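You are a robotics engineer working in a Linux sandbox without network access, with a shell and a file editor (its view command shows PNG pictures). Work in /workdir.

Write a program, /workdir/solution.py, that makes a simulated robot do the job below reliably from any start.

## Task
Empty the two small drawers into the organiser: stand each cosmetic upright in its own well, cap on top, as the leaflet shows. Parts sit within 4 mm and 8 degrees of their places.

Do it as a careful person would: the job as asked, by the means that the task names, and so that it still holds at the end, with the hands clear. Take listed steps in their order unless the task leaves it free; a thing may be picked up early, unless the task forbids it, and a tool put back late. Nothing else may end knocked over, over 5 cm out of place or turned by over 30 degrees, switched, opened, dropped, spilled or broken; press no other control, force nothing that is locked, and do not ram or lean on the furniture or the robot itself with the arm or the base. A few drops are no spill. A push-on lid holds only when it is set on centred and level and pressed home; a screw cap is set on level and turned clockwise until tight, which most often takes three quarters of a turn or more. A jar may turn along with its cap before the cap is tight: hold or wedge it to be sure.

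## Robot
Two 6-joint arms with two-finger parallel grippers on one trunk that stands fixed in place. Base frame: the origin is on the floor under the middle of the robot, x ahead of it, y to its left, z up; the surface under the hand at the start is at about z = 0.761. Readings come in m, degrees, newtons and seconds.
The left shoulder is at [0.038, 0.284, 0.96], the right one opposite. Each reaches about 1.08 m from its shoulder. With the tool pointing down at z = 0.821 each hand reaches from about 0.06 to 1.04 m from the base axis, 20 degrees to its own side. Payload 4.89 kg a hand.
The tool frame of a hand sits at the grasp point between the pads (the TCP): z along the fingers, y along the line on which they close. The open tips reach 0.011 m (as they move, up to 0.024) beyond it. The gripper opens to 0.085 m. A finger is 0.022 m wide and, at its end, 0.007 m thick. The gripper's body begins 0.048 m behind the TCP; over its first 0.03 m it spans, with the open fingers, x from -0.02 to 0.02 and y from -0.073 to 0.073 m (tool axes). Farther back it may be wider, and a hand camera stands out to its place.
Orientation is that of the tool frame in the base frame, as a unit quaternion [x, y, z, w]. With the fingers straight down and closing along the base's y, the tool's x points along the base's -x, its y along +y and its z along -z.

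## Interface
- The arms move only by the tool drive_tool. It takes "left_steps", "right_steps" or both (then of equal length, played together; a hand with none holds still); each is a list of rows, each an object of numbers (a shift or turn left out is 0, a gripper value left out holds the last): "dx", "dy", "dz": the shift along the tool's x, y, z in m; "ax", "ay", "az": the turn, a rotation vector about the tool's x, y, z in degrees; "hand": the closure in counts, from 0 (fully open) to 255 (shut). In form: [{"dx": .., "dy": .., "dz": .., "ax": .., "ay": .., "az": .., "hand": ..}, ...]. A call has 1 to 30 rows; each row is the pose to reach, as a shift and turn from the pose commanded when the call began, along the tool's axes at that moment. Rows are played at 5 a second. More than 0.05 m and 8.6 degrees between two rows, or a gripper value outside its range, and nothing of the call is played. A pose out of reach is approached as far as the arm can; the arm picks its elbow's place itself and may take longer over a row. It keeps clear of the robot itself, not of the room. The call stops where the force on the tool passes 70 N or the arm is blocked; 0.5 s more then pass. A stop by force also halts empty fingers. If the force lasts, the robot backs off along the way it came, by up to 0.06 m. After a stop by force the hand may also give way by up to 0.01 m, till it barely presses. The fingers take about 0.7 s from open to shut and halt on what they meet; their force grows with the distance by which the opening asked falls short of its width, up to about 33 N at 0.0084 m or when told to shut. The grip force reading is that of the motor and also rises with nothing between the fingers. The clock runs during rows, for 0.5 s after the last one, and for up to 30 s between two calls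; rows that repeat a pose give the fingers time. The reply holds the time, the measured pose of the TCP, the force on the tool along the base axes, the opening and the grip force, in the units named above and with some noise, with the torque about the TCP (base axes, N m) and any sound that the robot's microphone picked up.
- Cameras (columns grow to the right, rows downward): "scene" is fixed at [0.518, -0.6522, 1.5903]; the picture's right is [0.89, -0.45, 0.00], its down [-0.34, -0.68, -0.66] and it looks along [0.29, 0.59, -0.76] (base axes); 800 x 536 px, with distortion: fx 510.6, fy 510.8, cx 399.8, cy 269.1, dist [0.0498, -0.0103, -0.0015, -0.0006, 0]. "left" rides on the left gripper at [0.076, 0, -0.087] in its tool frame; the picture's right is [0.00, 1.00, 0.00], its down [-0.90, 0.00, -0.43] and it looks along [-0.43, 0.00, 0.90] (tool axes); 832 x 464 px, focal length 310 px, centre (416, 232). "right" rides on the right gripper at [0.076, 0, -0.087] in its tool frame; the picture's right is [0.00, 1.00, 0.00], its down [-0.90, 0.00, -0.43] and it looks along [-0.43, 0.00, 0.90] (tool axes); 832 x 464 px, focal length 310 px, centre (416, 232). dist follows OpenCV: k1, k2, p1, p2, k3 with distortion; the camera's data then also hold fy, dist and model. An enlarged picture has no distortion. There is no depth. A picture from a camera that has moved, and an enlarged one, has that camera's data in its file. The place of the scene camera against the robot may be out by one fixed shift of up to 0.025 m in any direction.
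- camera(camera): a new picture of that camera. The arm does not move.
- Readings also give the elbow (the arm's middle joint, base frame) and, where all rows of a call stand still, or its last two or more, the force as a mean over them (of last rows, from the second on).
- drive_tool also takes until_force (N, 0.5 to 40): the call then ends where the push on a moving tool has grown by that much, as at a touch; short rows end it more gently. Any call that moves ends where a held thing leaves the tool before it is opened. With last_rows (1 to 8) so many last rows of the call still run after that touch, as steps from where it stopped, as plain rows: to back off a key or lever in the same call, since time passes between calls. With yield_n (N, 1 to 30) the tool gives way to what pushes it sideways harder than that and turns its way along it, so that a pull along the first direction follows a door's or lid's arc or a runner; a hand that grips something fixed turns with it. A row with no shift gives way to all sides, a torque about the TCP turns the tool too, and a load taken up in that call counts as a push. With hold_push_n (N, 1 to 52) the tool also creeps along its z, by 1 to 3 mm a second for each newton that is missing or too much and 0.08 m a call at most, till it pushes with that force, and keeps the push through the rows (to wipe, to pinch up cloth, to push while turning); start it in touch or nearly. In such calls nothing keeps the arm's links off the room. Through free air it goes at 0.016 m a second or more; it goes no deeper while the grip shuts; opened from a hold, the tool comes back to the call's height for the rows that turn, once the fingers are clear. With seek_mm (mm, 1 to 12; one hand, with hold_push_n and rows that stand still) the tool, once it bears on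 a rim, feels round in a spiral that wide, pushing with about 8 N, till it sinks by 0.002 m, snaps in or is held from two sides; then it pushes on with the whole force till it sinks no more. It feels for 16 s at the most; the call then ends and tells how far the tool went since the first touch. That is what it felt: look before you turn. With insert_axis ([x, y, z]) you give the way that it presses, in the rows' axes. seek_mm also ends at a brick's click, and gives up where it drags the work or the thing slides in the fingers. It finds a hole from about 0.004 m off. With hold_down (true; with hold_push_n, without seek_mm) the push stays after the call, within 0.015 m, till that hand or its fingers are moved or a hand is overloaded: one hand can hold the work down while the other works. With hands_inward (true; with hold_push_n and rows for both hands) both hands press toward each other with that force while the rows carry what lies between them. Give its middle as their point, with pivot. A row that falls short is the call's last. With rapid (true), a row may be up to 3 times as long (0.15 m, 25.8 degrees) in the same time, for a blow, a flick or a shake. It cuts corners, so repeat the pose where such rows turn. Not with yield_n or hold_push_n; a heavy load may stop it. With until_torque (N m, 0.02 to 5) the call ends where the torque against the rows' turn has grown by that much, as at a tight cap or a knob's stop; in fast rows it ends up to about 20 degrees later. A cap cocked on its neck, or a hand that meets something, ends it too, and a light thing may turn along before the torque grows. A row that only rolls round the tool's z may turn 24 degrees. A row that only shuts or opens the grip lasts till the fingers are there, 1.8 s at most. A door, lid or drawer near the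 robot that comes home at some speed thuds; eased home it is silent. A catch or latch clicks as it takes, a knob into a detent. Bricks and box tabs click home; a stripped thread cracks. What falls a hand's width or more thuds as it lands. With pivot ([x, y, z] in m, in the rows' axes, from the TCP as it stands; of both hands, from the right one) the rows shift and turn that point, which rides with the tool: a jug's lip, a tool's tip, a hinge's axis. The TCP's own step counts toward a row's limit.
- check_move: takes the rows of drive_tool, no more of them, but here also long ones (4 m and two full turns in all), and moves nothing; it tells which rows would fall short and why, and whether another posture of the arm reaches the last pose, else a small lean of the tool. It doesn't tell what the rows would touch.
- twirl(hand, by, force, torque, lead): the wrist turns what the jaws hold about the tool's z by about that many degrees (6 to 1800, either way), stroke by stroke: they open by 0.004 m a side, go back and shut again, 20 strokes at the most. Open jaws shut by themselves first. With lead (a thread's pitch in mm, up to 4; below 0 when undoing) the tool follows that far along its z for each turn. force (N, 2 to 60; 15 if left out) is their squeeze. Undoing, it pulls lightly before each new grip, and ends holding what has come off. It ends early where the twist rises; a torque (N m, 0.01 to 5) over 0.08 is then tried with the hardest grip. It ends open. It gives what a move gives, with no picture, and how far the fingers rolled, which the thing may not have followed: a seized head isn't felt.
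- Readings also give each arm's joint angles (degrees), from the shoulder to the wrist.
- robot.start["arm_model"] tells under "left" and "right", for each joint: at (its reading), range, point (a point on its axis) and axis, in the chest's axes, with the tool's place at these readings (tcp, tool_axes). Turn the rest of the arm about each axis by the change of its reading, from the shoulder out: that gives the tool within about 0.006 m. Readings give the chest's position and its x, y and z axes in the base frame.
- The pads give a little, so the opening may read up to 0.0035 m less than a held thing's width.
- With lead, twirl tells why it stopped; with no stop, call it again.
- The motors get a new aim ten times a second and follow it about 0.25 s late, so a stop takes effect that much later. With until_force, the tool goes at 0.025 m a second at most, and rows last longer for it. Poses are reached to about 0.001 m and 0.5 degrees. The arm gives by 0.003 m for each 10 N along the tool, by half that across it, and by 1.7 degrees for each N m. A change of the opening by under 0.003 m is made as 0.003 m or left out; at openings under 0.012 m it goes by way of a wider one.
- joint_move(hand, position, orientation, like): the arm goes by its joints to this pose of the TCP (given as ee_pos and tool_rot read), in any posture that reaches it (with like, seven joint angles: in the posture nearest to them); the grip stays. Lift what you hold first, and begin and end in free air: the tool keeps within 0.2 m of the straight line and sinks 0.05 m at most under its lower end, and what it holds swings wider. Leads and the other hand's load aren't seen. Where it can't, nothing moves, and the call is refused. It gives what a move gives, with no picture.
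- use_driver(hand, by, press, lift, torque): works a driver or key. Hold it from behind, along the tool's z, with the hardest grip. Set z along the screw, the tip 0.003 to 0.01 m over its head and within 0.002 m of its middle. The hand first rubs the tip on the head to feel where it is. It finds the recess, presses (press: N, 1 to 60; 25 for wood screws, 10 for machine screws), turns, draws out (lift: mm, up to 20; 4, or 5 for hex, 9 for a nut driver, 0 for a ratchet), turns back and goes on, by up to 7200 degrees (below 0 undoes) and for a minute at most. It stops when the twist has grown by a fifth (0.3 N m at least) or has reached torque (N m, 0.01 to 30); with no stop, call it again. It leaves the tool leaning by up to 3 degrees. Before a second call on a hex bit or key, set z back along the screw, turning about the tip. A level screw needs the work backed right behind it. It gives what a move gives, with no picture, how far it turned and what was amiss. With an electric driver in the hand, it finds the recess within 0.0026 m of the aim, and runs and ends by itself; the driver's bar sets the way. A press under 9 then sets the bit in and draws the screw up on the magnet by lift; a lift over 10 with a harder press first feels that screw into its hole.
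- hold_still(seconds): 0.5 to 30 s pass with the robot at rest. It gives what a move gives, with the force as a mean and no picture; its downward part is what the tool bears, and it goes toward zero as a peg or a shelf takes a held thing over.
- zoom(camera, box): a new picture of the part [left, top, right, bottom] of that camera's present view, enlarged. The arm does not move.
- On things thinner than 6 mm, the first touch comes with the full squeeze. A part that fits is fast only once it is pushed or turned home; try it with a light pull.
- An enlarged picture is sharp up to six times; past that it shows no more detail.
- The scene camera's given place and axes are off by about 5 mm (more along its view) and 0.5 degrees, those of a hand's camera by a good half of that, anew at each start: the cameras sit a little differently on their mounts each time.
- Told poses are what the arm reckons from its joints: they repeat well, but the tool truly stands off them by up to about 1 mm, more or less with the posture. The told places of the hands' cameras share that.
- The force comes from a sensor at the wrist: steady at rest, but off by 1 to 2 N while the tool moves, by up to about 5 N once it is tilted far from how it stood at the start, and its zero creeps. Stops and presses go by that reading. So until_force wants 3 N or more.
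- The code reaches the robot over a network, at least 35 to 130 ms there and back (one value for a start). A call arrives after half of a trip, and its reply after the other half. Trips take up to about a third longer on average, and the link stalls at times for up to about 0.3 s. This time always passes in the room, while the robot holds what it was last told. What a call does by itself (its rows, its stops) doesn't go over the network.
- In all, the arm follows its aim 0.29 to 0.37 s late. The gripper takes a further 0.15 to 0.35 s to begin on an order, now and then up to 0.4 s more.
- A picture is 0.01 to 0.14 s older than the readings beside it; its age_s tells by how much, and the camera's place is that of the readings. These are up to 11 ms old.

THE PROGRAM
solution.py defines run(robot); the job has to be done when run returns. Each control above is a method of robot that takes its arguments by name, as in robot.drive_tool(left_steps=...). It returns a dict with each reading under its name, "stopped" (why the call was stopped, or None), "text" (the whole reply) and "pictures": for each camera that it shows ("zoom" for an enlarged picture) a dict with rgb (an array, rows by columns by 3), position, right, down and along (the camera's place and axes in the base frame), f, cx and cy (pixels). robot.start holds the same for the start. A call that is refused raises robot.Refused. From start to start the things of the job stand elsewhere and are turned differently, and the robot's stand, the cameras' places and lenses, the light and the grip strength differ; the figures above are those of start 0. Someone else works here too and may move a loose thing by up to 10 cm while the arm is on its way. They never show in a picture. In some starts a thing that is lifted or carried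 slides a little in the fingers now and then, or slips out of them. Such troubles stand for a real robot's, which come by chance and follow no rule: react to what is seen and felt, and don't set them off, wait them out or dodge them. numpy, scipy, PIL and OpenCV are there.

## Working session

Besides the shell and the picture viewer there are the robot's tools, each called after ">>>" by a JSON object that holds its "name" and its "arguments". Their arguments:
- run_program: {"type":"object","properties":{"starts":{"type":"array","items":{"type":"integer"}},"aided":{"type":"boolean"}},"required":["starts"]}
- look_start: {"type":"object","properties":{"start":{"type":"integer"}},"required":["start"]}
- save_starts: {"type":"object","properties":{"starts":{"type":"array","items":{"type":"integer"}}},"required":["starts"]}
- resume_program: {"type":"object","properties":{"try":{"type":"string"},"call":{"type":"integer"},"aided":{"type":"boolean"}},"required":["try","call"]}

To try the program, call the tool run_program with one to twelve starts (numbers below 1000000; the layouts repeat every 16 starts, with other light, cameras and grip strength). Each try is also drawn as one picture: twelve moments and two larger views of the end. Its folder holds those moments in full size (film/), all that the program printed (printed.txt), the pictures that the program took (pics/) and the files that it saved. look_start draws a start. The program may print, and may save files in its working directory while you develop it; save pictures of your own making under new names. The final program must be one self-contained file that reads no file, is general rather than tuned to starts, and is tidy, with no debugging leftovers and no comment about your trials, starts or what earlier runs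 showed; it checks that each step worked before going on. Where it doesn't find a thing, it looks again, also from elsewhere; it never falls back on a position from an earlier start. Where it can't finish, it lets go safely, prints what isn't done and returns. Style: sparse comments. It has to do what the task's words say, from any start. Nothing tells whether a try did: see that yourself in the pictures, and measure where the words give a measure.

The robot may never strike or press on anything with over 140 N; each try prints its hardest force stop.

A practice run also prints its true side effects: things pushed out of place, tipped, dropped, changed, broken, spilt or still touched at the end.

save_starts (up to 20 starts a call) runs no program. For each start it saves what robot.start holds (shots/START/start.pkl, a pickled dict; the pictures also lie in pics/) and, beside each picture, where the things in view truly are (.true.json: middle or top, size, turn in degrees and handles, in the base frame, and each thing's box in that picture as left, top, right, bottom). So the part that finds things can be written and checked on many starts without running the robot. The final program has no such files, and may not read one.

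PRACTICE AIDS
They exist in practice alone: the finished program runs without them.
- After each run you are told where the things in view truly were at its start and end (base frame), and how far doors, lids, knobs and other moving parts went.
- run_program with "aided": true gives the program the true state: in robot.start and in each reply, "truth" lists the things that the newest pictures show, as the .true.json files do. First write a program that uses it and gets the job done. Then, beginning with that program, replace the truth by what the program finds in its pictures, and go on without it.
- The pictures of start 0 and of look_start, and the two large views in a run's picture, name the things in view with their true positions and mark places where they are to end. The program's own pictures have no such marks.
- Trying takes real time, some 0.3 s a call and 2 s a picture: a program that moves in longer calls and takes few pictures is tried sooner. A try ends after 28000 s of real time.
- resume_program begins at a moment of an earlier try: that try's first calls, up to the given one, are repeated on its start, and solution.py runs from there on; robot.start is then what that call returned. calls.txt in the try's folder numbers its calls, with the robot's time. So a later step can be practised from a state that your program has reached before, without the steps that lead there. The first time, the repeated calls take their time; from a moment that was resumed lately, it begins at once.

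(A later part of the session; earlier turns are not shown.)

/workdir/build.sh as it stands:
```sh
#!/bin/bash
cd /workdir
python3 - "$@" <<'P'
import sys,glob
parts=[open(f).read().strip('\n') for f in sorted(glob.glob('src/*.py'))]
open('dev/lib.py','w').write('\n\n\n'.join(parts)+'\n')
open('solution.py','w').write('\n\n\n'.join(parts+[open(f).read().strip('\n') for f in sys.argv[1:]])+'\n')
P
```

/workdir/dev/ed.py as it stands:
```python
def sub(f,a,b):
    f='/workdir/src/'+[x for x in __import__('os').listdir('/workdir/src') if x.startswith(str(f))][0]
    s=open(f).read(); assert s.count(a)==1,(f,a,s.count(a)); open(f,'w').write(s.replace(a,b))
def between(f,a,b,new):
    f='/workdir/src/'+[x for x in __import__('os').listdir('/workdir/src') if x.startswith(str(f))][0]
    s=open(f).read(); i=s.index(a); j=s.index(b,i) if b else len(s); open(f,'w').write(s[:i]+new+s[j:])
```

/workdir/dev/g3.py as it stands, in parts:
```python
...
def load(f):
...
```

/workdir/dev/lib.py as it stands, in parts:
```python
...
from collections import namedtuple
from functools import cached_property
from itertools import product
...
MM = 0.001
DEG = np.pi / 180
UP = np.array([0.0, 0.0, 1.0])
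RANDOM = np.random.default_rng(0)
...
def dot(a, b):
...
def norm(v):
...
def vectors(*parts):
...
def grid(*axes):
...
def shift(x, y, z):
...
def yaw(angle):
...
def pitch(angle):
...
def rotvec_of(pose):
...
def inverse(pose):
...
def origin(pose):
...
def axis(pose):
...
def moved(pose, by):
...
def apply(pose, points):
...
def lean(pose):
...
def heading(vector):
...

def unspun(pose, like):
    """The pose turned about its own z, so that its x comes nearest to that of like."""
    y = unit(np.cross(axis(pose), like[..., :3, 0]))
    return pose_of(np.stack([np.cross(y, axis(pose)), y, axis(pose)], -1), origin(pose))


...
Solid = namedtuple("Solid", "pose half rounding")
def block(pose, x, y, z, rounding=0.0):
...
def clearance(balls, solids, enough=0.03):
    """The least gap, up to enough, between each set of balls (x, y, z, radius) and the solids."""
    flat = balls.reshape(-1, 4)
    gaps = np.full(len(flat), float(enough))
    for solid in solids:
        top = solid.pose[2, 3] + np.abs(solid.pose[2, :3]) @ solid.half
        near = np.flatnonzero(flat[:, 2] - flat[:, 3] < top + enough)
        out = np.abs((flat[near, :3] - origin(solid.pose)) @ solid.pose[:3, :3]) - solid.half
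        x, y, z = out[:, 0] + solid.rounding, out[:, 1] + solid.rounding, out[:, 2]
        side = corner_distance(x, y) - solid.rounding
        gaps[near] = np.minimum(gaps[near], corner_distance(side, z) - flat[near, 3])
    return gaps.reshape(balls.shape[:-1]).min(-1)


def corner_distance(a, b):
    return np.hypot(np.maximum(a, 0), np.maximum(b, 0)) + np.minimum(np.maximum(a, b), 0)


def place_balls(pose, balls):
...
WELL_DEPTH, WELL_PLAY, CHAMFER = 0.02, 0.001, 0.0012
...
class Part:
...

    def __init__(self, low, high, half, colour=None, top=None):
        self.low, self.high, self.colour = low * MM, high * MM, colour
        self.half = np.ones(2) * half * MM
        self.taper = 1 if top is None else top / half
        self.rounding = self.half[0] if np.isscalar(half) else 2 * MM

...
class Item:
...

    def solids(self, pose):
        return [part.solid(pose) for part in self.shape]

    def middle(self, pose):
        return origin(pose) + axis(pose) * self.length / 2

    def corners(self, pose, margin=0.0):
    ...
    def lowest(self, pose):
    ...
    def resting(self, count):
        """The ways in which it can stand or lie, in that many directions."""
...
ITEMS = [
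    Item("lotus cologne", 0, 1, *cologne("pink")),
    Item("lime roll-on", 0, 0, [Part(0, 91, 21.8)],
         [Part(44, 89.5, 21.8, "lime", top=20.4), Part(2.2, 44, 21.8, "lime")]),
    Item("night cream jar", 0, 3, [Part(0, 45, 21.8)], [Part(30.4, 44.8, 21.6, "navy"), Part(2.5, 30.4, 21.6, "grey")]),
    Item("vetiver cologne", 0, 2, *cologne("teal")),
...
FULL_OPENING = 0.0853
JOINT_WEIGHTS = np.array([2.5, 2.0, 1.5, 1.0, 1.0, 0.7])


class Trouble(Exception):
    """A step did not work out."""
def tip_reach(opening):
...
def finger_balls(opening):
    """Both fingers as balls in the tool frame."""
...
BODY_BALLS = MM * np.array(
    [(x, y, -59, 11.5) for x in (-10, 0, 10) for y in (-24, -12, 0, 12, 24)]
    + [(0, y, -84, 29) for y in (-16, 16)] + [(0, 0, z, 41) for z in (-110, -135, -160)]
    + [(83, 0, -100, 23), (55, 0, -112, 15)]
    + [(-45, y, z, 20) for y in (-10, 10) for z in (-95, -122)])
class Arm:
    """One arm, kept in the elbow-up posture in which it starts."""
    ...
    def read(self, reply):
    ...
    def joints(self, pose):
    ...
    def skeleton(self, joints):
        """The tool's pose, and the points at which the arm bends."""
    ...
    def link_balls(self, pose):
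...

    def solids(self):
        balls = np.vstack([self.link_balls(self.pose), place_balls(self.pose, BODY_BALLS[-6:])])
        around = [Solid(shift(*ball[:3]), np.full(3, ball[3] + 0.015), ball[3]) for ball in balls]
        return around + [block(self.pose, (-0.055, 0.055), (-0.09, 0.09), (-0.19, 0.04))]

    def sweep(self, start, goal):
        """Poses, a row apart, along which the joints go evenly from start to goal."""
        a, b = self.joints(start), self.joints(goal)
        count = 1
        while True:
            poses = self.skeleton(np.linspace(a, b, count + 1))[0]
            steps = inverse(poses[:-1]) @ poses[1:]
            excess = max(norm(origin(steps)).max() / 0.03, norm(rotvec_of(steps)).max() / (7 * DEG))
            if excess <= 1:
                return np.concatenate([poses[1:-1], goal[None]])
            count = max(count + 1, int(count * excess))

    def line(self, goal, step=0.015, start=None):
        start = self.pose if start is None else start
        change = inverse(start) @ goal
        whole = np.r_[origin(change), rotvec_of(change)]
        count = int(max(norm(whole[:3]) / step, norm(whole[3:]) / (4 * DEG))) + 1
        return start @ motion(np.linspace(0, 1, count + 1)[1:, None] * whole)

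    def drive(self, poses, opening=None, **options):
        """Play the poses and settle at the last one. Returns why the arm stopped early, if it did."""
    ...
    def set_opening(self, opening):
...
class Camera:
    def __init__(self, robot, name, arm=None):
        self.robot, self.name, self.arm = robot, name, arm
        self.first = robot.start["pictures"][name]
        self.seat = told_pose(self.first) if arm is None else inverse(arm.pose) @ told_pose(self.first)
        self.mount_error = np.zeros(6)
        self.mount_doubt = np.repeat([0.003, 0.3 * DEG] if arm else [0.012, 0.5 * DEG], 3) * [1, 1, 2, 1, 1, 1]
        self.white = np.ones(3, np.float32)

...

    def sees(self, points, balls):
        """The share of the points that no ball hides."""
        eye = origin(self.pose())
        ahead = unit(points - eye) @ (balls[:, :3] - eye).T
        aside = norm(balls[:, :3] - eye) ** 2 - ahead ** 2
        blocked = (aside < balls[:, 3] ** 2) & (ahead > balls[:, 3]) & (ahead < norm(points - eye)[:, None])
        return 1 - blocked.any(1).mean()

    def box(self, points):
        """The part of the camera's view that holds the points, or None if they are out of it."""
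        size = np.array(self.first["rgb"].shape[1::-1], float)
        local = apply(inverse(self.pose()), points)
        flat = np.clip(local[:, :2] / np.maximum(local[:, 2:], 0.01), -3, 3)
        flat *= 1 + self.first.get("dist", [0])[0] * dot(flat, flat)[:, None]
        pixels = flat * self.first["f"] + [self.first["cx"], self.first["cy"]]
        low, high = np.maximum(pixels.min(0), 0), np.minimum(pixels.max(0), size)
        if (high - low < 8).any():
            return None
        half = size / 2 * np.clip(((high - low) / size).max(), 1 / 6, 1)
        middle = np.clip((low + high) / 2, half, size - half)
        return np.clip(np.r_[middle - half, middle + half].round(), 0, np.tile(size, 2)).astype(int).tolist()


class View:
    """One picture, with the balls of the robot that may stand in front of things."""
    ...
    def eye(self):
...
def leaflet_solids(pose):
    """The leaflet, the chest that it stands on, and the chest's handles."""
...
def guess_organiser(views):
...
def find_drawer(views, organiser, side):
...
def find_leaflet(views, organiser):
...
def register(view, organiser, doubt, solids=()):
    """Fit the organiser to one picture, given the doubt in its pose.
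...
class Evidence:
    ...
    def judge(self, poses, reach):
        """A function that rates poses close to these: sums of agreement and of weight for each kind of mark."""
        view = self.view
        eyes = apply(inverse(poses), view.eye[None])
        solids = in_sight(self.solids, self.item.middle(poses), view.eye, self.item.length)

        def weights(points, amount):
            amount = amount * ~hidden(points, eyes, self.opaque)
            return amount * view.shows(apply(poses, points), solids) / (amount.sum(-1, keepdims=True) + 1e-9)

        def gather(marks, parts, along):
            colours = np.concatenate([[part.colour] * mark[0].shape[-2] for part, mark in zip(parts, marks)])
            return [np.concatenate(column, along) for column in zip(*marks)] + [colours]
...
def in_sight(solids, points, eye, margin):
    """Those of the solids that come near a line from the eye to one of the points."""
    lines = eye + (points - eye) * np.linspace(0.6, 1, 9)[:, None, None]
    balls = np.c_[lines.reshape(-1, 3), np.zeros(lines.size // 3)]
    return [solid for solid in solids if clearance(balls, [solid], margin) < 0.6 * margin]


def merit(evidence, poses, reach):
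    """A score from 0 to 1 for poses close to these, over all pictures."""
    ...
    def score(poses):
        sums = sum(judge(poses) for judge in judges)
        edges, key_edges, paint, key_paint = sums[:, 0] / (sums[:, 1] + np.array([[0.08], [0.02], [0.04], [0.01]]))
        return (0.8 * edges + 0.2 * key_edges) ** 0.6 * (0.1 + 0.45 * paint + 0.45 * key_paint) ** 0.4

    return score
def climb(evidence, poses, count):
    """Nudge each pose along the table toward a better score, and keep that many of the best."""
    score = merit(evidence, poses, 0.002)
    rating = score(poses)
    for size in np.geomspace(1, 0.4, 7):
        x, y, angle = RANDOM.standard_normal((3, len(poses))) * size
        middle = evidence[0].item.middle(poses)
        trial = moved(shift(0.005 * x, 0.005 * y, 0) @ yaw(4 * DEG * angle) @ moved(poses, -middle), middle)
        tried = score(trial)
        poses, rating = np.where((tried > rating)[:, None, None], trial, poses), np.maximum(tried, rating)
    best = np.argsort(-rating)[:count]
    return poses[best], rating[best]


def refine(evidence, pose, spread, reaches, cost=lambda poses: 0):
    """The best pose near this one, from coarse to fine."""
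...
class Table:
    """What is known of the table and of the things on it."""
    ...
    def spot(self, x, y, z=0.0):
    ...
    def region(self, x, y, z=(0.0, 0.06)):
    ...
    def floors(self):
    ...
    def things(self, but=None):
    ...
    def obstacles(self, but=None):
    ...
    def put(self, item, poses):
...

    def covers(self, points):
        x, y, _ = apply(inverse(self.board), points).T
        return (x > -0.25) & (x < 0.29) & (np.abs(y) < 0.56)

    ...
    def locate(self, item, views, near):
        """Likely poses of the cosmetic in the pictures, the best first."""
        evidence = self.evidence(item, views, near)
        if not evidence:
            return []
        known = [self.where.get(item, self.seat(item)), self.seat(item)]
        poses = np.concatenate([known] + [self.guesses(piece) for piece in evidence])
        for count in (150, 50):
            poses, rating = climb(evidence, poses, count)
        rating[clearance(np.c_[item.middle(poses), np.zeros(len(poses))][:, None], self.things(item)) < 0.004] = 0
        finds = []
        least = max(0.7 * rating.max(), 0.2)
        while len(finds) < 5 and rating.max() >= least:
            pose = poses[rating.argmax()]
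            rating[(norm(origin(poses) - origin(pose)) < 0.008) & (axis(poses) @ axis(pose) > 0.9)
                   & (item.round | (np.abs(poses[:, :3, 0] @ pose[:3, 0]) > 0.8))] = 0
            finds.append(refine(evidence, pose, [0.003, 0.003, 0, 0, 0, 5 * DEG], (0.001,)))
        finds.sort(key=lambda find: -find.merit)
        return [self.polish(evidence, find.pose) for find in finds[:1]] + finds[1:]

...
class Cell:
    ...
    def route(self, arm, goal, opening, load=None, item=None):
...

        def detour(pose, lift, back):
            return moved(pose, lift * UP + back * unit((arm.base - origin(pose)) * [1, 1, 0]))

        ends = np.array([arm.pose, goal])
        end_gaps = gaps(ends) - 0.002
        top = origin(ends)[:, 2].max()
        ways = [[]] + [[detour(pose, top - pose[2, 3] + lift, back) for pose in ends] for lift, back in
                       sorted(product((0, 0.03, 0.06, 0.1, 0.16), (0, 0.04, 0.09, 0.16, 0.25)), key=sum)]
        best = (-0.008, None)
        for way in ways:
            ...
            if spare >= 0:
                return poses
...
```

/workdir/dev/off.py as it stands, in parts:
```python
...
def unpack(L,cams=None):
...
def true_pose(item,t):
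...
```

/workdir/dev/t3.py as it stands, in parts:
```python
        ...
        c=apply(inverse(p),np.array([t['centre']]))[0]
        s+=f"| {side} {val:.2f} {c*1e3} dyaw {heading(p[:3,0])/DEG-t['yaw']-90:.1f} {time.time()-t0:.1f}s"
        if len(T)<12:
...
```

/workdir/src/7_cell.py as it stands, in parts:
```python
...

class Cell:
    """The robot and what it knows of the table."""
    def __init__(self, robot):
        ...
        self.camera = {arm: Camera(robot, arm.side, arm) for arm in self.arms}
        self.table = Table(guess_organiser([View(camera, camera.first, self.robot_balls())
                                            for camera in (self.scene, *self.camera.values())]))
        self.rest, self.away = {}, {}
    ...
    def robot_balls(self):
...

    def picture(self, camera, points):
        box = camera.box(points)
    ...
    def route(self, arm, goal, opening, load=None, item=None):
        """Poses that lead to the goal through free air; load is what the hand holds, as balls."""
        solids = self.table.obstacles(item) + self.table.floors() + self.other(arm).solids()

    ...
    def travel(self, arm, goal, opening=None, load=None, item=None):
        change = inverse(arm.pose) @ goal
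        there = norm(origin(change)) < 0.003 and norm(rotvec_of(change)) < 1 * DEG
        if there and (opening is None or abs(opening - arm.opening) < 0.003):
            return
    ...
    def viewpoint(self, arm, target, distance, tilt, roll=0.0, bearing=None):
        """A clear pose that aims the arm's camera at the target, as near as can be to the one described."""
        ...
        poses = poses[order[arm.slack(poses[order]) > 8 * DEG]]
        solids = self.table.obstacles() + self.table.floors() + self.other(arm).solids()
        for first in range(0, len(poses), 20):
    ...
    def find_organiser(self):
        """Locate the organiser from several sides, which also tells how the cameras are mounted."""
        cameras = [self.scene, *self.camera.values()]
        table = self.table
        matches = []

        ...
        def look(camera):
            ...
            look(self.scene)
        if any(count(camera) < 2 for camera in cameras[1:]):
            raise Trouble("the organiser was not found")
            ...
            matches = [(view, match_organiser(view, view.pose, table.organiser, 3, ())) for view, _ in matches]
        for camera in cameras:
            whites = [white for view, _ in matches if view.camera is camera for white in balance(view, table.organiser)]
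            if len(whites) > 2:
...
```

```bash
cd /workdir && python3 - <<'E'
import sys; sys.path.insert(0,'dev')
from ed import *
sub(6,'''        edges, key_edges, paint, key_paint = sums[:, 0] / (sums[:, 1] + np.array([[0.08], [0.02], [0.04], [0.01]]))
''','''        edges, key_edges, paint, key_paint = sums[:, 0] / (sums[:, 1] + np.array([[0.08], [0.02], [0.04], [0.01]]))
        edges = edges * np.minimum(0.5 + 0.5 * sums[0, 1], 1)
''')
between(6,'''    score = merit(evidence, poses, 0.002)''','        tried =','''    item, score = evidence[0].item, merit(evidence, poses, 0.002)
    lengthwise = axis(poses) * [1, 1, 0] * (item.looks[0].high - item.looks[0].low)
    rating = score(poses)
    for size in np.geomspace(1, 0.4, 8):
        x, y, along, angle = RANDOM.standard_normal((4, len(poses))) * size
        middle = item.middle(poses)
        trial = moved(shift(0.004 * x, 0.004 * y, 0) @ yaw(4 * DEG * angle) @ moved(poses, -middle),
                      middle + 0.25 * along[:, None] * lengthwise)
''')
between(1,'    for solid in solids:\n        top =','        out = np.abs','''    low, high = (flat[:, :3] - flat[:, 3:] - enough).T.copy(), (flat[:, :3] + flat[:, 3:] + enough).T.copy()
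    for solid in solids:
        middle, size = origin(solid.pose)[:, None], np.abs(solid.pose[:3, :3]) @ solid.half[:, None]
        near = np.flatnonzero(((low < middle + size) & (high > middle - size)).all(0))
''')
sub(1,'''def unspun(''','''def apart(a, b):
    """The distance and the angle between two poses."""
    change = inverse(a) @ b
    return norm(origin(change)), norm(rotvec_of(change))


def unspun(''')
sub(3,'JOINT_WEIGHTS = np.array([2.5, 2.0, 1.5, 1.0, 1.0, 0.7])\n','')
between(3,'    def solids(self):','    def sweep','''    def solids(self, pose):
        balls = np.vstack([self.link_balls(pose), place_balls(pose, BODY_BALLS[-6:])])
        around = [Solid(shift(*ball[:3]), np.full(3, ball[3] + 0.015), ball[3]) for ball in balls]
        return around + [block(pose, (-0.055, 0.055), (-0.09, 0.09), (-0.19, 0.04))]

''')
sub(0,'from functools import cached_property','from functools import cached_property, lru_cache')
sub(2,'''    def middle(self''','''    def balls(self, pose):
        balls = [(0, 0, z, part.half.max()) for part in self.shape
                 for z in np.linspace(part.low + 0.6 * part.half.max(), part.high - 0.6 * part.half.max(), 5)]
        return place_balls(pose, np.array(balls))

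    def like(self, pose, other):
        """Of the poses that look the same as this one, the nearest to the other."""
        if self.round:
            return unspun(pose, other)
        return pose if pose[:3, 0] @ other[:3, 0] > 0 else pose @ yaw(np.pi)

    def middle(self''')
s=open('src/7_cell.py').read()
s=s.replace('self.table.obstacles(item) + self.table.floors() + self.other(arm).solids()','self.around(arm, item)').replace('self.table.obstacles() + self.table.floors() + self.other(arm).solids()','self.around(arm)')
s=s.replace('''    def picture(self''','''    def around(self, arm, but=None):
        other = self.other(arm)
        return self.table.obstacles(but) + self.table.floors() + other.solids(other.pose)

    def picture(self''')
s=s.replace('''        change = inverse(arm.pose) @ goal
        there = norm(origin(change)) < 0.003 and norm(rotvec_of(change)) < 1 * DEG
        if there and (''','''        distance, angle = apart(arm.pose, goal)
        if distance < 0.003 and angle < 1 * DEG and (''')
open('src/7_cell.py','w').write(s)
E
cat >> src/7_cell.py <<'E'

    def close_ups(self, item, pose, cameras, margin=0.02):
        balls = self.robot_balls()
        spine = item.balls(pose)[:, :3]
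        return [view for camera in cameras if camera.sees(spine, balls) > 0.25
                for view in self.picture(camera, item.corners(pose, margin))]

    def overview(self, arm, y, swing, x=-0.02):
        """A picture by this arm of the stretch of table round that place."""
        target = self.table.spot(x, y)
        bearing = arm.inward * swing
        self.travel(arm, self.viewpoint(arm, target, 0.42, abs(swing) / 5, bearing=bearing), FULL_OPENING)
        return self.picture(self.camera[arm], self.table.region((x - 0.21, x + 0.17), (y - 0.15, y + 0.15), (0, 0.04)))

    def identify(self, items, stretches):
        """Find the cosmetics in groups of pictures; a doubtful find has to stand a closer look."""
        table = self.table
        doubtful = {}
        for item in items:
            finds = sorted((find for views, near in stretches for find in table.locate(item, views, near)),
                           key=lambda find: -find.merit)
            table.where.pop(item, None)
            if finds and finds[0].merit > SURE:
                table.where[item] = finds[0].pose
            else:
                doubtful[item] = [find.pose for find in finds if find.merit > 0.3]
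        for item, poses in doubtful.items():
            tried = []
            for pose in poses:
                middle = item.middle(pose)
                if len(tried) == 4 or table.taken(middle, item) or any(norm(middle - place) < 0.03 for place in tried):
                    continue
                tried.append(middle)
                if self.confirm(item, pose, self.cameras):
                    break

    def confirm(self, item, pose, cameras):
        """Look closely for the cosmetic near the pose, and note where it is."""
        finds = self.table.locate(item, self.close_ups(item, pose, cameras), item.middle(pose))
        found = bool(finds) and finds[0].merit > LIKELY
        if found:
            self.table.where[item] = finds[0].pose
        return found

    def map_table(self):
        table = self.table
        back = table.region((0.15, 0.4), (-0.3, 0.35), (0, 0.45))
        leaflet_views, stretches = self.picture(self.scene, back), []
        for arm in self.arms:
            self.travel(arm, self.rest[arm])
            leaflet_views += self.picture(self.camera[arm], back)
            y = -0.27 * arm.inward
            views = self.overview(arm, y, 50 * DEG) + self.overview(arm, y, 0)
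            drawer, score = find_drawer(views, table.organiser, -arm.inward)
            if score < 0.45:
                views += self.overview(arm, y, 25 * DEG, x=-0.1)
                drawer, score = find_drawer(views, table.organiser, -arm.inward)
            if score < 0.4:
                raise Trouble(f"the {arm.side} drawer was not found")
            table.drawers[arm] = drawer
            views += self.picture(self.scene, table.region((-0.23, 0.15), (y - 0.15, y + 0.15)))
            stretches.append((views, origin(drawer)))
        leaflet, score = find_leaflet(leaflet_views, table.organiser)
        table.furniture = leaflet_solids(leaflet) if score > 0.45 else table.furniture[1:]
        self.identify(ITEMS, stretches)

    def search(self, item):
        """Look for a cosmetic all over the table, nearest to where it last was first."""
        table = self.table
        last = origin(inverse(table.organiser) @ table.where.get(item, table.organiser))[1]
        looks = [(y, arm, swing * DEG, x) for swing, x in ((0, -0.02), (50, -0.02), (20, 0.1), (-30, -0.1))
                 for y in sorted((-0.27, 0, 0.27), key=lambda y: abs(y - last))
                 for arm in self.arms if arm.inward * y <= 0]
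        for y, arm, swing, x in looks:
            self.travel(self.other(arm), self.rest[self.other(arm)], FULL_OPENING)
            views = self.overview(arm, y, swing, x)
            views += self.picture(self.scene, table.region((x - 0.21, x + 0.17), (y - 0.15, y + 0.15)))
            self.identify([item], [(views, table.spot(x, y))])
            if item in table.where:
                return
        raise Trouble("it was not found")
E
cat > src/8_plan.py <<'E'
# ---------------------------------------------------------------- choosing how to hold a cosmetic

HOVER = 0.06
Grips = namedtuple("Grips", "tools widths costs")
# The cosmetic's pose before and after a move, and the tool's pose in the cosmetic's frame.
Move = namedtuple("Move", "cost arm start end grip width spare to_well")

PALM_BALLS = np.vstack([BODY_BALLS, MM * np.array([(x, y, -37, 10) for x in (-12, 0, 12) for y in (-12, 12)])])


def pad_contact(item, tips, sideways):
    """For each pose of the fingertips: the width gripped, and which points of a pad touch."""
    across, back = grid(np.linspace(-0.011, 0.011, 23), np.linspace(0, 0.036, 25))
    pad = apply(tips, vectors(across, 0, -back))
    off, height = norm(pad[..., :2]), pad[..., 2]
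    thickest, full = np.zeros(len(tips)), np.zeros(height.shape)
    for part in item.shape:
        wide, thick = np.where(sideways[:, None], part.half[::-1], part.half).T[..., None]
        curve = np.maximum(off - wide + part.rounding, 0)
        inside = np.minimum(height - part.low, part.high - height)
        here = thick - part.rounding + np.sqrt(np.maximum(part.rounding ** 2 - curve ** 2, 0))
        thickest = np.maximum(thickest, (here * (inside > -0.003) * (off < wide)).max(1))
        full = np.maximum(full, thick * (inside > 0.002) * (curve < 0.0008))
    touch = (full >= thickest[:, None] - 1e-6) & (full > 0)
    return 2 * full.max(1), np.ma.array(height, mask=~touch), np.ma.array(back + 0 * height, mask=~touch)


@lru_cache(None)
def grips_of(item):
    """Firm grips on a cosmetic, with the hand on its -x side or, for an oblong one, also on its -y side."""
    bites = np.unique(np.minimum([item.half[0] - 0.004, item.half[0] - 0.0022, 0.011, 0.016], 0.016))
    slope, flip, height, bite, spin = grid(np.array([0, 15, 25, 35, 45, 55, 65, 75, 85, 95, 110, 125]) * DEG, (0, np.pi),
                                           np.arange(0.006, item.length, 0.005), bites, (0, np.pi / 2)[:2 - item.round])
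    tips = yaw(spin) @ moved(pitch(np.pi - slope) @ yaw(flip), vectors(bite - 0.011 * np.abs(np.cos(slope)), 0, height))
    widths, heights, backs = pad_contact(item, tips, spin > 0)
    tools = tips @ shift(0, 0, -tip_reach(widths))
    span, middle = (heights.max(1) - heights.min(1)).filled(0), heights.mean(1).filled(0)
    costs = (40 * np.maximum(0.02 - span, 0) + 60 * np.maximum(0.011 - bite, 0)
             + 12 * np.abs(middle - 0.55 * item.shape[0].high) + 0.2 * (flip > 0) * np.sin(slope)
             + (not item.round) * (middle > item.shape[0].high))
    good = ((span > 0.009) & (backs.mean(1).filled(1) < 0.018)
            & (clearance(place_balls(tools, PALM_BALLS), item.solids(np.eye(4))) > 0.004))
    return Grips(tools[good], widths[good], costs[good])


@lru_cache(None)
def closing_balls(width, spare):
    closed = finger_balls(width)
    return np.vstack([finger_balls(width + spare), closed[closed[:, 3] < 0.004]])


def room(arm, tools, fingers, solids, floors):
    """The least gap round the hand at each pose; the fingertips alone may come close to a floor."""
    fingers = place_balls(tools, fingers)
    rest = np.concatenate([place_balls(tools, BODY_BALLS), arm.link_balls(tools)], -2) + [0, 0, 0, 0.005]
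    gaps = np.minimum(clearance(fingers, solids, 0.012), clearance(rest, solids + floors, 0.012))
    return np.where(clearance(fingers, floors, 0.012) > 0.001, gaps, -1)


class Holds:
    """The cost of each grip and spin by which an arm could hold a cosmetic at one pose."""

    def __init__(self, cell, arm, item, pose, spare):
        self.arm, self.item, self.spare, self.grips = arm, item, spare, grips_of(item)
        other = cell.other(arm)
        self.solids, self.floors = cell.table.obstacles(item) + other.solids(cell.rest[other]), cell.table.floors()
        if item.round and np.sin(lean(pose)) > 0.1:
            pose = unspun(pose, pitch(np.pi / 2))
        self.poses = pose @ yaw(np.arange(0, 360, 15 if item.round else 180) * DEG)
        self.tools = self.poses @ self.grips.tools[:, None]
        sound = (self.tools[..., 2, 2] < -0.25) & (np.abs(self.tools[..., 2, 1]) < 0.6)
        tools = self.tools[sound]
        slack = np.minimum(arm.slack(tools), arm.slack(moved(tools, HOVER * UP)))
        swing, roll = arm.joints(tools).T[4:]
        costs = (0.8 * np.exp(-np.maximum(slack, 0) / (10 * DEG)) + 0.3 * np.cos(swing) ** 2 + 0.03 * np.abs(roll)
                 + np.abs(tools[:, 2, 1]) + (1 + tools[:, 2, 2]) ** 2)
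        self.costs = np.full(sound.shape, np.inf)
        self.costs[sound] = np.where(slack > 0, costs, np.inf)
        self.checked = np.isinf(self.costs)

    def check(self, other_costs):
        """Add the cost of tight room to the most promising holds that still lack it."""
        promise = np.where(self.checked, np.inf, self.costs + other_costs[:, None])
        chosen = np.argsort(promise, None)[:min(120, np.isfinite(promise).sum())]
        if not len(chosen):
            return
        chosen = np.unravel_index(chosen, promise.shape)
        fingers = np.array([closing_balls(width, self.spare) for width in self.grips.widths[chosen[0]]])
        gaps = np.ones(len(fingers))
        for rise in (0, 0.012, 0.032, HOVER):
            free = gaps > 0.001
            if free.any():
                solids = self.solids + (self.item.solids(self.poses[0]) if rise == HOVER else [])
                tools = moved(self.tools[chosen][free], rise * UP)
                gaps[free] = np.minimum(gaps[free], room(self.arm, tools, fingers[free], solids, self.floors))
        self.costs[chosen] += np.where(gaps > 0.001, 2.5 * np.exp(-np.abs(gaps) / 0.0025), np.inf)
        self.checked[chosen] = True


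def cheapest_move(start, end, limit, to_well):
    grips = start.grips
    while True:
        first, last = start.costs.min(1), end.costs.min(1)
        totals = grips.costs + first + last
        grip = totals.argmin()
        if totals[grip] >= limit:
            return None
        a, b = start.costs[grip].argmin(), end.costs[grip].argmin()
        if start.checked[grip, a] and end.checked[grip, b]:
            return Move(totals[grip], start.arm, start.poses[a], end.poses[b], grips.tools[grip],
                        grips.widths[grip], start.spare, to_well)
        start.check(grips.costs + last)
        end.check(grips.costs + start.costs.min(1))


def stopovers(table, item):
    """Poses on the board in front of the organiser in which the cosmetic can be put down."""
    ways = item.resting(12)
    ways = ways[ways[:, 2, 2] > -0.5] if item.round else ways[np.abs(ways[:, 2, 0]) > 0.5]
    ways = moved(ways, -axis(ways) * item.length / 2)
    places = table.region((-0.165, -0.19, -0.14), (0, 0.04, -0.04, 0.08, -0.08), [0.01])
    gaps = clearance(np.c_[places, np.zeros(len(places))][:, None], table.obstacles(item), 0.08)
    return table.put(item, moved(ways, places[gaps.argmax()]))


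def plan(cell, item):
    """The first move on the cheapest way to the well, by way of the board if the grip has to change."""
    poses = [cell.table.where[item], cell.table.seat(item), *stopovers(cell.table, item)]
    between = range(2, len(poses))
    ways = [(0, 1)] + [(0, a, 1) for a in between]
    long_ways = [(0, a, b, 1) for a in between for b in between if a != b]

    @lru_cache(None)
    def holds(arm, place, spare):
        return Holds(cell, arm, item, poses[place], spare)

    for options, spare in ((ways, 0.012), (ways, 0.007), (long_ways, 0.007)):
        best, limit = None, np.inf
        for way in options:
            moves, cost = [], 0.5 * len(way)
            for a, b in zip(way, way[1:]):
                choice = [cheapest_move(holds(arm, a, spare), holds(arm, b, spare), limit - cost, b == 1)
                          for arm in cell.arms]
                if not any(choice):
                    break
                moves.append(min(filter(None, choice), key=lambda move: move.cost))
                cost += moves[-1].cost
            else:
                best, limit = moves[0], cost
        if best:
            return best
    raise Trouble("there is no room to take hold of it")
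E
cat > src/9_job.py <<'E'
# ---------------------------------------------------------------- the job

SQUEEZE = 0.01


class Carry:
    """One move of one cosmetic, from reaching for it to letting go."""

    def __init__(self, cell, item, move):
        self.cell, self.table, self.item, self.move, self.arm = cell, cell.table, item, move, move.arm
        self.held = inverse(move.grip)

    def holding(self):
        return self.arm.asked < self.move.width and self.arm.opening > self.arm.asked + 0.003

    def check_hold(self):
        self.table.where[self.item] = self.arm.pose @ self.held
        if not self.holding():
            raise Trouble("it is not in the fingers")

    def reach(self):
        """Go above the cosmetic and look. True if it still lies as the move was planned for."""
        cell, arm, item, move = self.cell, self.arm, self.item, self.move
        cell.travel(cell.other(arm), cell.rest[cell.other(arm)], FULL_OPENING)
        cell.travel(arm, moved(move.start @ move.grip, HOVER * UP), move.width + move.spare)
        if not cell.confirm(item, move.start, [cell.camera[arm], cell.scene]):
            raise Trouble("it is no longer where it was")
        distance, angle = apart(move.start, item.like(self.table.where[item], move.start))
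        return distance < 0.003 and angle < 3 * DEG

    def take(self):
        arm, move = self.arm, self.move
        goal = self.item.like(self.table.where[self.item], move.start) @ move.grip
        above = moved(goal, (HOVER - 0.005) * UP)
        arm.drive(np.concatenate([arm.line(above), arm.line(goal, 0.004, above)]), until_force=6)
        if apart(arm.pose, goal)[0] > 0.003:
            raise Trouble("the fingers met something on the way down")
        arm.set_opening(move.width - SQUEEZE)
        if not -0.0045 < arm.opening - move.width < 0.002:
            arm.set_opening(move.width + move.spare)
            raise Trouble("the fingers did not close on it squarely")
        arm.drive(arm.line(moved(goal, HOVER * UP), 0.01))
        self.check_hold()

    def bring(self, pose):
        self.cell.travel(self.arm, pose @ inverse(self.held), load=self.item.balls(self.held), item=self.item)
        self.check_hold()

    def measure(self, at_well):
        """See how the cosmetic sits in the fingers."""
        arm, item = self.arm, self.item
        expected = arm.pose @ self.held
        views = self.cell.well_views(item, expected) if at_well else self.cell.close_ups(item, expected, self.cell.cameras)
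        evidence = self.table.evidence(item, views, item.middle(expected))

        def off_centre(poses):
            local = inverse(arm.pose) @ poses
            return 0.005 * ((item.middle(local)[:, 1] / 0.0015) ** 2 + (local[:, 1, 2] / (1.5 * DEG)) ** 2)

        finds = [refine(evidence, expected, np.repeat(spread, 3), reaches, off_centre) for spread, reaches in (
            ((0.0015, 1.5 * DEG), (0.001, 0.0004)), ((0.005, 8 * DEG), (0.003, 0.001, 0.0004)))]
        pose, score = max(finds, key=lambda find: find.merit)
        if score < 0.4:
            raise Trouble("it cannot be made out in the fingers")
        self.held = inverse(arm.pose) @ pose
        return pose

    def lower(self, goal, start):
        """Go down to the goal until something is touched. Returns how far short the tool stopped."""
        arm = self.arm
        above = moved(goal, start * UP)
        arm.drive(np.concatenate([arm.line(above, 0.005), arm.line(goal, 0.0015, above)]), until_force=6)
        self.check_hold()
        return arm.pose[2, 3] - goal[2, 3]

    def insert(self):
        arm, item = self.arm, self.item
        seat = self.move.end
        self.bring(moved(seat, (WELL_DEPTH + 0.025) * UP))
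        for _ in range(6):
            seen = self.measure(at_well=True)
            seat = item.like(self.table.seat(item), seen)
            goal = moved(seat, MM * UP) @ inverse(self.held)
            if arm.slack(goal) < -3 * DEG:
                raise Trouble("it has turned too far in the fingers")
            aligned = norm((origin(seen) - origin(seat))[:2]) < 0.004 and apart(seen, seat)[1] < 4 * DEG
            if aligned and self.lower(goal, WELL_DEPTH + 0.005) < 0.008:
                return
            arm.drive(arm.line(moved(goal, (WELL_DEPTH + 0.012) * UP), 0.005), until_force=8)
            self.check_hold()
        raise Trouble("it would not go into its well")

    def set_down(self, pose):
        self.bring(moved(pose, 0.03 * UP))
        self.measure(at_well=False)
        self.lower(self.item.like(pose, self.arm.pose @ self.held) @ inverse(self.held), 0.008)

    def let_go(self):
        arm = self.arm
        arm.set_opening(self.move.width + self.move.spare)
        arm.drive(arm.line(moved(arm.pose, HOVER * UP), 0.01))

    def do(self):
        self.take()
        if self.move.to_well:
            self.insert()
        else:
            self.set_down(self.move.end)
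        self.let_go()


def stow(cell, item):
    table = cell.table
    for _ in range(8):
        if item not in table.where:
            cell.search(item)
        carry = Carry(cell, item, plan(cell, item))
        if carry.reach():
            carry.do()
            if carry.move.to_well:
                table.where[item] = table.seat(item)
                return


def run(robot):
    cell = Cell(robot)
    cell.find_organiser()
    cell.map_table()
    for item in ITEMS:
        stow(cell, item)
    for arm in cell.arms:
        cell.travel(arm, cell.rest[arm], FULL_OPENING)
E
python3 - <<'E'
import sys; sys.path.insert(0,'dev')
from ed import *
sub(7,'''        self.table = Table(guess_organiser([View(camera, camera.first, self.robot_balls())
                                            for camera in (self.scene, *self.camera.values())]))''','''        self.cameras = [self.scene, *self.camera.values()]
        self.table = Table(guess_organiser([View(camera, camera.first, self.robot_balls()) for camera in self.cameras]))''')
sub(7,'''        cameras = [self.scene, *self.camera.values()]
        table = self.table
''','''        table = self.table
''')
sub(7,'in cameras[1:])','in self.camera.values())'); sub(7,'        for camera in cameras:\n            whites','        for camera in self.cameras:\n            whites')
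sub(7,'class Cell:','SURE, LIKELY = 0.55, 0.5\n\n\nclass Cell:')
sub(7,'''    def overview(self''','''    def well_views(self, item, pose):
        """Pictures of the cosmetic and its well, each placed by how the organiser appears in it."""
        table, balls, views = self.table, self.robot_balls(), []
        frame = np.vstack([item.corners(pose, 0.008),
                           apply(table.seat(item), vectors(*grid((-0.04, 0.04), (-0.04, 0.04), WELL_DEPTH)))])
        for camera in self.cameras:
            if camera.sees(item.balls(pose)[:, :3], balls) < 0.25:
                continue
            for view in self.picture(camera, frame):
                seen, _, share = register(view, table.organiser, np.repeat([0.001, 0.15 * DEG], 3), table.things())
                if share > 0.4:
                    view.pose = table.organiser @ inverse(seen) @ view.pose
                    views.append(view)
        if not views:
            raise Trouble("the organiser is no longer where it was")
        return views

    def overview(self''')
sub(6,'''        rating[clearance(np.c_[item.middle(poses), np.zeros(len(poses))][:, None], self.things(item)) < 0.004] = 0
''','''        rating[self.taken(item.middle(poses), item)] = 0
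''')
sub(6,'''    def covers(self''','''    def taken(self, points, but):
        return distance_to(points, self.things(but), 0.01) < 0.004

    def covers(self''')
sub(6,'''    balls = np.c_[lines.reshape(-1, 3), np.zeros(lines.size // 3)]
    return [solid for solid in solids if clearance(balls, [solid], margin) < 0.6 * margin]''','''    return [solid for solid in solids if distance_to(lines, [solid], margin).min() < margin]''')
sub(6,'view.eye, self.item.length)','view.eye, 0.6 * self.item.length)')
sub(8,'clearance(np.c_[places, np.zeros(len(places))][:, None], table','distance_to(places, table')
sub(1,'def corner_distance','''def distance_to(points, solids, enough):
    return clearance(np.insert(points, 3, 0, -1)[..., None, :], solids, enough)


def corner_distance''')
sub(4,'''        """The share of the points that no ball hides."""''','''        """The share of the points that are in view and that no ball hides."""''')
sub(4,'''        return 1 - blocked.any(1).mean()
''','''        pixels = self.pixels(points)
        return (((pixels > 0) & (pixels < self.size)).all(1) & ~blocked.any(1)).mean()
''')
between(4,'        size = np.array(self.first','        low, high','        size, pixels = self.size, self.pixels(points)\n')
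sub(4,'''    def sees(self''','''    def pixels(self, points):
        local = apply(inverse(self.pose()), points)
        flat = np.clip(local[:, :2] / np.maximum(local[:, 2:], 0.01), -3, 3)
        flat *= 1 + self.first.get("dist", [0])[0] * dot(flat, flat)[:, None]
        return flat * self.first["f"] + [self.first["cx"], self.first["cy"]]

    def sees(self''')
sub(4,'''        self.seat = told''','''        self.size = np.array(self.first["rgb"].shape[1::-1], float)
        self.seat = told''')
E
./build.sh; cat >> dev/off.py <<'E'
class FakeRobot:
    def __init__(s,n): s.start=pickle.load(open(f'/workdir/shots/{n%16}/start.pkl','rb'))
def fake_cell(n,org):
    c=Cell.__new__(Cell); r=c.robot=FakeRobot(n); c.arms=[Arm(r,'left'),Arm(r,'right')]; c.scene=Camera(r,'scene'); c.camera={a:Camera(r,a.side,a) for a in c.arms}
    c.table=tb=Table(org); c.rest={}
    for a in c.arms:
        o=c.other(a); o.pose=moved(pitch(np.pi),[.5,-.5*o.inward,1.1])
        c.rest[a]=c.viewpoint(a,tb.spot(-0.02,0,0.04),0.48,30*DEG,bearing=heading(org[:3,0])+a.inward*58*DEG)
    for a in c.arms: a.pose=c.rest[a]
    return c
def describe(m):
    g=m.grip; tip=origin(g@shift(0,0,tip_reach(m.width))); a=m.arm
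    return f"{a.side[0]} c{m.cost:.2f} b{np.arccos(-g[2,2])/DEG:.0f}{'f' if g[1,1]<-.5 else ''} h{tip[2]*1e3:.0f} e{tip[0]*1e3:.0f} w{m.width*1e3:.0f} sl{a.slack(m.start@g)/DEG:.0f},{a.slack(m.end@g)/DEG:.0f} r{a.joints(m.start@g)[5]/DEG:.0f},{a.joints(m.end@g)[5]/DEG:.0f} {'W' if m.to_well else 'S'}"
E
cat > dev/t14.py <<'E'
from off import *
for n in map(int,sys.argv[2:]):
    D=pickle.load(open(glob.glob(f'runs/00[67]_start{n}/survey.pkl')[0],'rb')); org=D['org']; tr=D['truth']; c=fake_cell(n,org); tb=c.table
    for a in c.arms: tb.drawers[a]=find_drawer(unpack(D[a.side])[:2],org,-a.inward)[0]
    tb.furniture=leaflet_solids(find_leaflet(unpack(D['leaf']),org)[0])
    for it in ITEMS: tb.where[it]=tb.put(it,true_pose(it,tr[it.name]))
    for it in ITEMS[2],ITEMS[4]: tb.where[it]=tb.locate(it,unpack(D['left']),origin(tb.drawers[c.arms[0]]))[0].pose
    print('---',n,origin(org))
    for it in ITEMS:
        t0=time.time(); s=it.name[:6]
        try:
            for k in range(4):
                m=plan(c,it); s+=' | '+describe(m); a=m.arm; c.other(a).pose=c.rest[c.other(a)]
                h=moved(m.start@m.grip,HOVER*UP); R1=c.route(a,h,.085 if a.pose is c.rest[a] else .05); a.pose=h
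                R=c.route(a,moved(m.end@m.grip,(.045 if m.to_well else .03)*UP),m.width,it.balls(inverse(m.grip)),it); a.pose=moved(m.end@m.grip,HOVER*UP)
                s+=f' rows {len(R1)},{len(R)} top {(it.lowest(R@inverse(m.grip)).max()-org[2,3])*1e3:.0f}'
                tb.where[it]=m.end
                if m.to_well: break
        except Trouble as e: s+=' TROUBLE '+str(e); tb.where[it]=tb.seat(it)
        if sys.argv[1]=='all' or it.name[:3] in sys.argv[1] or 'TROUBLE' in s: print(s,f'{time.time()-t0:.1f}s',flush=True)
E
python3 dev/t14.py all 17 2
```

```text
--- 17 [ 0.92 -0.07  0.78]
lotus  | r c0.41 b110 h41 e3 w32 sl54,55 r-6,50 S rows 9,15 top 95 | r c0.75 b55 h36 e0 w32 sl36,42 r33,7 W rows 9,22 top 163 1.5s
lime r | r c0.25 b25 h51 e1 w44 sl55,65 r6,1 S rows 14,14 top 67 | l c0.30 b35 h51 e2 w44 sl58,38 r-3,-23 W rows 10,13 top 111 1.3s
night  | l c0.10 b15 h11 e5 w44 sl55,52 r-48,-3 S rows 16,21 top 125 | r c0.57 b25 h31 e6 w44 sl65,38 r1,3 W rows 11,12 top 85 1.2s
vetive | l c0.36 b95 h41 e6 w32 sl41,49 r15,-3 S rows 10,12 top 65 | r c1.72 b55 h66 e0 w32 sl27,47 r32,5 W rows 17,23 top 193 2.7s
mint n | l c0.54 b25 h41 e1 w15 sl63,35 r-5,-4 W rows 7,13 top 69 0.9s
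lilac  | r c0.56 b25 h41 e1 w15 sl54,40 r1,14 W rows 12,22 top 67 0.4s
musk o | l c1.25 b65 h56 e4 w18 sl32,28 r11,9 W rows 12,27 top 163 1.4s
aprico | r c0.52 b25 h41 e1 w15 sl62,52 r-7,-9 W rows 11,16 top 69 0.4s
bluebe | l c0.98 b55 h41 e1 w19 sl30,47 r3,-2 W rows 13,25 top 178 1.0s
banana | r c0.98 b65 h56 e2 w19 sl25,47 r-11,-1 W rows 12,27 top 188 0.9s
brick  | r c1.23 b65 h51 e2 w18 sl23,50 r1,2 W rows 26,25 top 183 1.1s
melon  | l c1.28 b65 h56 e2 w19 sl26,20 r18,34 W rows 13,26 top 188 1.4s
--- 2 [ 0.9  -0.15  0.77]
lotus  | r c0.38 b110 h41 e3 w32 sl58,60 r-6,13 S rows 9,12 top 65 | r c0.73 b55 h36 e0 w32 sl31,46 r8,8 W rows 8,23 top 163 1.1s
lime r | r c0.53 b25 h56 e6 w44 sl59,26 r6,-48 W rows 15,25 top 243 0.4s
night  | l c0.07 b15 h11 e5 w44 sl47,49 r1,1 S rows 10,16 top 65 | r c0.56 b25 h31 e6 w44 sl58,51 r-4,4 W rows 11,12 top 116 1.3s
vetive | l c0.40 b110 h41 e3 w32 sl47,52 r14,1 S rows 9,12 top 65 | r c1.65 b55 h66 e0 w32 sl39,51 r29,6 W rows 16,23 top 193 1.9s
mint n TROUBLE there is no room to take hold of it 0.5s
lilac  | r c0.54 b25 h41 e1 w15 sl59,51 r1,15 W rows 15,22 top 67 0.3s
musk o | l c0.20 b110 h26 e5 w22 sl64,52 r15,1 S rows 9,13 top 66 | r c1.03 b65 h56 e4 w18 sl49,50 r33,3 W rows 16,22 top 163 3.0s
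aprico | r c0.52 b25 h41 e1 w15 sl53,57 r-7,-7 W rows 11,17 top 69 0.3s
bluebe | l c1.44 b65 h56 e2 w19 sl29,12 r3,48 W rows 12,23 top 148 1.4s
banana | r c0.82 b55 h41 e1 w19 sl31,50 r-10,12 W rows 14,26 top 178 0.6s
brick  | r c0.97 b55 h41 e1 w18 sl27,56 r1,4 W rows 23,23 top 178 0.8s
melon  | l c1.65 b65f h41 e2 w19 sl8,21 r-162,-149 W rows 18,25 top 173 1.7s
```

```bash
cd /workdir && python3 - <<'E'
import sys; sys.path.insert(0,'dev')
from ed import *
between(3,'    def sweep','    def line','''    def sweep(self, start, goal):
        """Poses, a row apart, that turn as evenly moving joints would and go as straight as the reach allows."""
        a, b = self.joints(start), self.joints(goal)
        count = 1
        while True:
            swung = self.skeleton(np.linspace(a, b, count + 1))[0]
            bow = np.linspace(origin(start), origin(goal), count + 1) - origin(swung)
            options = moved(swung, np.linspace(1, 0, 5)[:, None, None] * bow)
            slack = self.slack(options).min(1)
            poses = options[np.argmax(slack >= min(slack[-1] - DEG, 20 * DEG))]
            distances, angles = apart(poses[:-1], poses[1:])
            excess = max(distances.max() / 0.03, angles.max() / (7 * DEG))
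            if excess <= 1:
                return np.concatenate([poses[1:-1], goal[None]])
            count = max(count + 1, int(count * excess))

''')
sub(7,'sorted(product((0, 0.03, 0.06, 0.1, 0.16), (0, 0.04, 0.09, 0.16, 0.25)), key=sum)','sorted(product((0, 0.02, 0.04, 0.07, 0.1, 0.16), (0, 0.04, 0.09, 0.16, 0.25)), key=sum)')
sub(8,'''    slope, flip, height, bite, spin = grid(np.array([0, 15, 25, 35, 45, 55, 65, 75, 85, 95, 110, 125]) * DEG, (0, np.pi),
''','''    slope, flip, height, bite, spin = grid(np.r_[0, 15:160:10] * DEG, (0, np.pi),
''')
sub(8,'np.arange(0.006, item.length, 0.005)','np.arange(0.006, item.length, 0.004)')
sub(8,'0.5 * len(way)','len(way)')
sub(8,'poses[place], spare)','poses[place], NARROW if place == 1 else spare)')
sub(8,'((ways, 0.012), (ways, 0.007), (long_ways, 0.007))','((ways, WIDE), (ways, NARROW), (long_ways, NARROW))')
sub(8,'HOVER = 0.06\n','HOVER = 0.06\n# How much wider than a cosmetic the fingers open.\nWIDE, NARROW = 0.012, 0.007\n')
sub(9,'''        arm.set_opening(self.move.width + self.move.spare)
        arm.drive(arm.line(moved(arm''','''        arm.set_opening(self.move.width + (NARROW if self.move.to_well else self.move.spare))
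        arm.drive(arm.line(moved(arm''')
E
./build.sh; python3 dev/t14.py all 2 > /tmp/a.txt & python3 dev/t14.py nig,min 6 19 20 21 24 25 26 28 30 31; wait; cat /tmp/a.txt
```

```text
--- 6 [0.89 0.   0.77]
night  | l c0.90 b35 h38 e7 w44 sl48,27 r-36,-3 W rows 9,23 top 181 0.4s
mint n | l c0.59 b15 h46 e0 w15 sl68,42 r-8,-8 W rows 8,12 top 66 0.6s
--- 19 [ 0.87 -0.13  0.77]
night  | l c1.09 b45 h34 e8 w44 sl54,9 r5,-13 W rows 9,20 top 101 0.6s
mint n | l c0.55 b25 h42 e1 w15 sl46,39 r4,-4 W rows 11,14 top 66 0.5s
--- 20 [ 0.88 -0.07  0.76]
night  | l c0.64 b45 h34 e8 w44 sl47,25 r-1,-3 W rows 11,24 top 181 0.3s
mint n | l c0.53 b25 h42 e1 w15 sl58,47 r-1,-8 W rows 9,13 top 66 0.6s
--- 21 [ 0.86 -0.14  0.77]
night  | l c0.89 b45 h34 e8 w44 sl37,14 r1,-4 W rows 11,20 top 181 0.4s
mint n | l c0.54 b25 h42 e1 w15 sl59,38 r5,6 W rows 10,11 top 66 0.7s
--- 24 [ 0.89 -0.22  0.77]
night  | r c0.96 b45 h38 e8 w44 sl30,55 r-59,2 W TROUBLE no free way for the right arm 0.8s
mint n | l c0.78 b45 h50 e8 w15 sl39,32 r9,-3 W rows 10,12 top 66 0.5s
--- 25 [ 0.89 -0.05  0.77]
night  | l c0.65 b45 h34 e8 w44 sl48,25 r8,-0 W rows 11,21 top 181 0.3s
mint n | l c0.53 b25 h42 e1 w15 sl62,47 r-1,-5 W rows 8,12 top 86 0.6s
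--- 26 [ 0.89 -0.21  0.76]
night  | r c0.75 b35 h34 e7 w44 sl32,55 r-56,3 W TROUBLE no free way for the right arm 0.8s
mint n | l c0.71 b45 h46 e3 w15 sl31,36 r0,-5 W rows 11,11 top 66 0.5s
--- 28 [ 0.91 -0.06  0.77]
night  | l c1.07 b45 h38 e8 w44 sl45,14 r28,-1 W rows 14,22 top 101 0.4s
mint n | l c0.54 b25 h42 e1 w15 sl59,41 r8,-6 W rows 9,8 top 66 0.5s
--- 30 [ 0.89 -0.11  0.76]
night  | l c1.01 b55 h38 e5 w44 sl40,16 r1,-4 W rows 11,22 top 181 0.2s
mint n | l c0.56 b25 h42 e1 w15 sl56,33 r4,-10 W rows 9,8 top 66 0.6s
--- 31 [ 0.87 -0.18  0.76]
night  | r c0.68 b35 h34 e7 w44 sl24,57 r-2,4 W rows 17,23 top 241 0.6s
mint n | l c0.59 b35 h46 e2 w15 sl58,41 r6,-4 W rows 9,11 top 66 0.7s
--- 2 [ 0.9  -0.15  0.77]
lotus  | r c0.38 b105 h38 e4 w32 sl58,63 r-6,13 S rows 9,12 top 65 | r c0.73 b55 h38 e0 w32 sl30,46 r8,8 W rows 8,17 top 125 1.6s
lime r | r c0.54 b25 h54 e6 w44 sl59,26 r6,-48 W rows 14,25 top 241 0.6s
night  | r c1.34 b45 h34 e3 w44 sl14,52 r-39,4 W rows 12,21 top 241 0.7s
vetive | l c0.35 b105 h42 e4 w32 sl45,50 r14,1 S rows 9,12 top 65 | r c1.09 b55 h50 e0 w32 sl43,49 r29,6 W rows 16,19 top 137 1.6s
mint n TROUBLE there is no room to take hold of it 1.2s
lilac  | r c0.53 b25 h42 e1 w15 sl59,51 r1,15 W rows 14,18 top 66 0.5s
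musk o | l c1.88 b65 h58 e4 w18 sl15,19 r10,8 W rows 13,15 top 86 1.5s
aprico | r c0.53 b25 h42 e1 w15 sl53,57 r-7,-7 W rows 11,15 top 66 0.5s
bluebe | l c1.45 b65 h54 e2 w19 sl30,12 r3,48 W rows 12,19 top 106 1.1s
banana | r c0.81 b55 h38 e1 w19 sl33,50 r-10,12 W rows 14,18 top 95 0.5s
brick  | r c0.97 b55 h38 e1 w18 sl28,55 r1,4 W rows 18,15 top 95 0.5s
melon  | l c1.65 b65f h42 e2 w19 sl8,21 r-162,-149 W rows 18,19 top 94 1.2s
```

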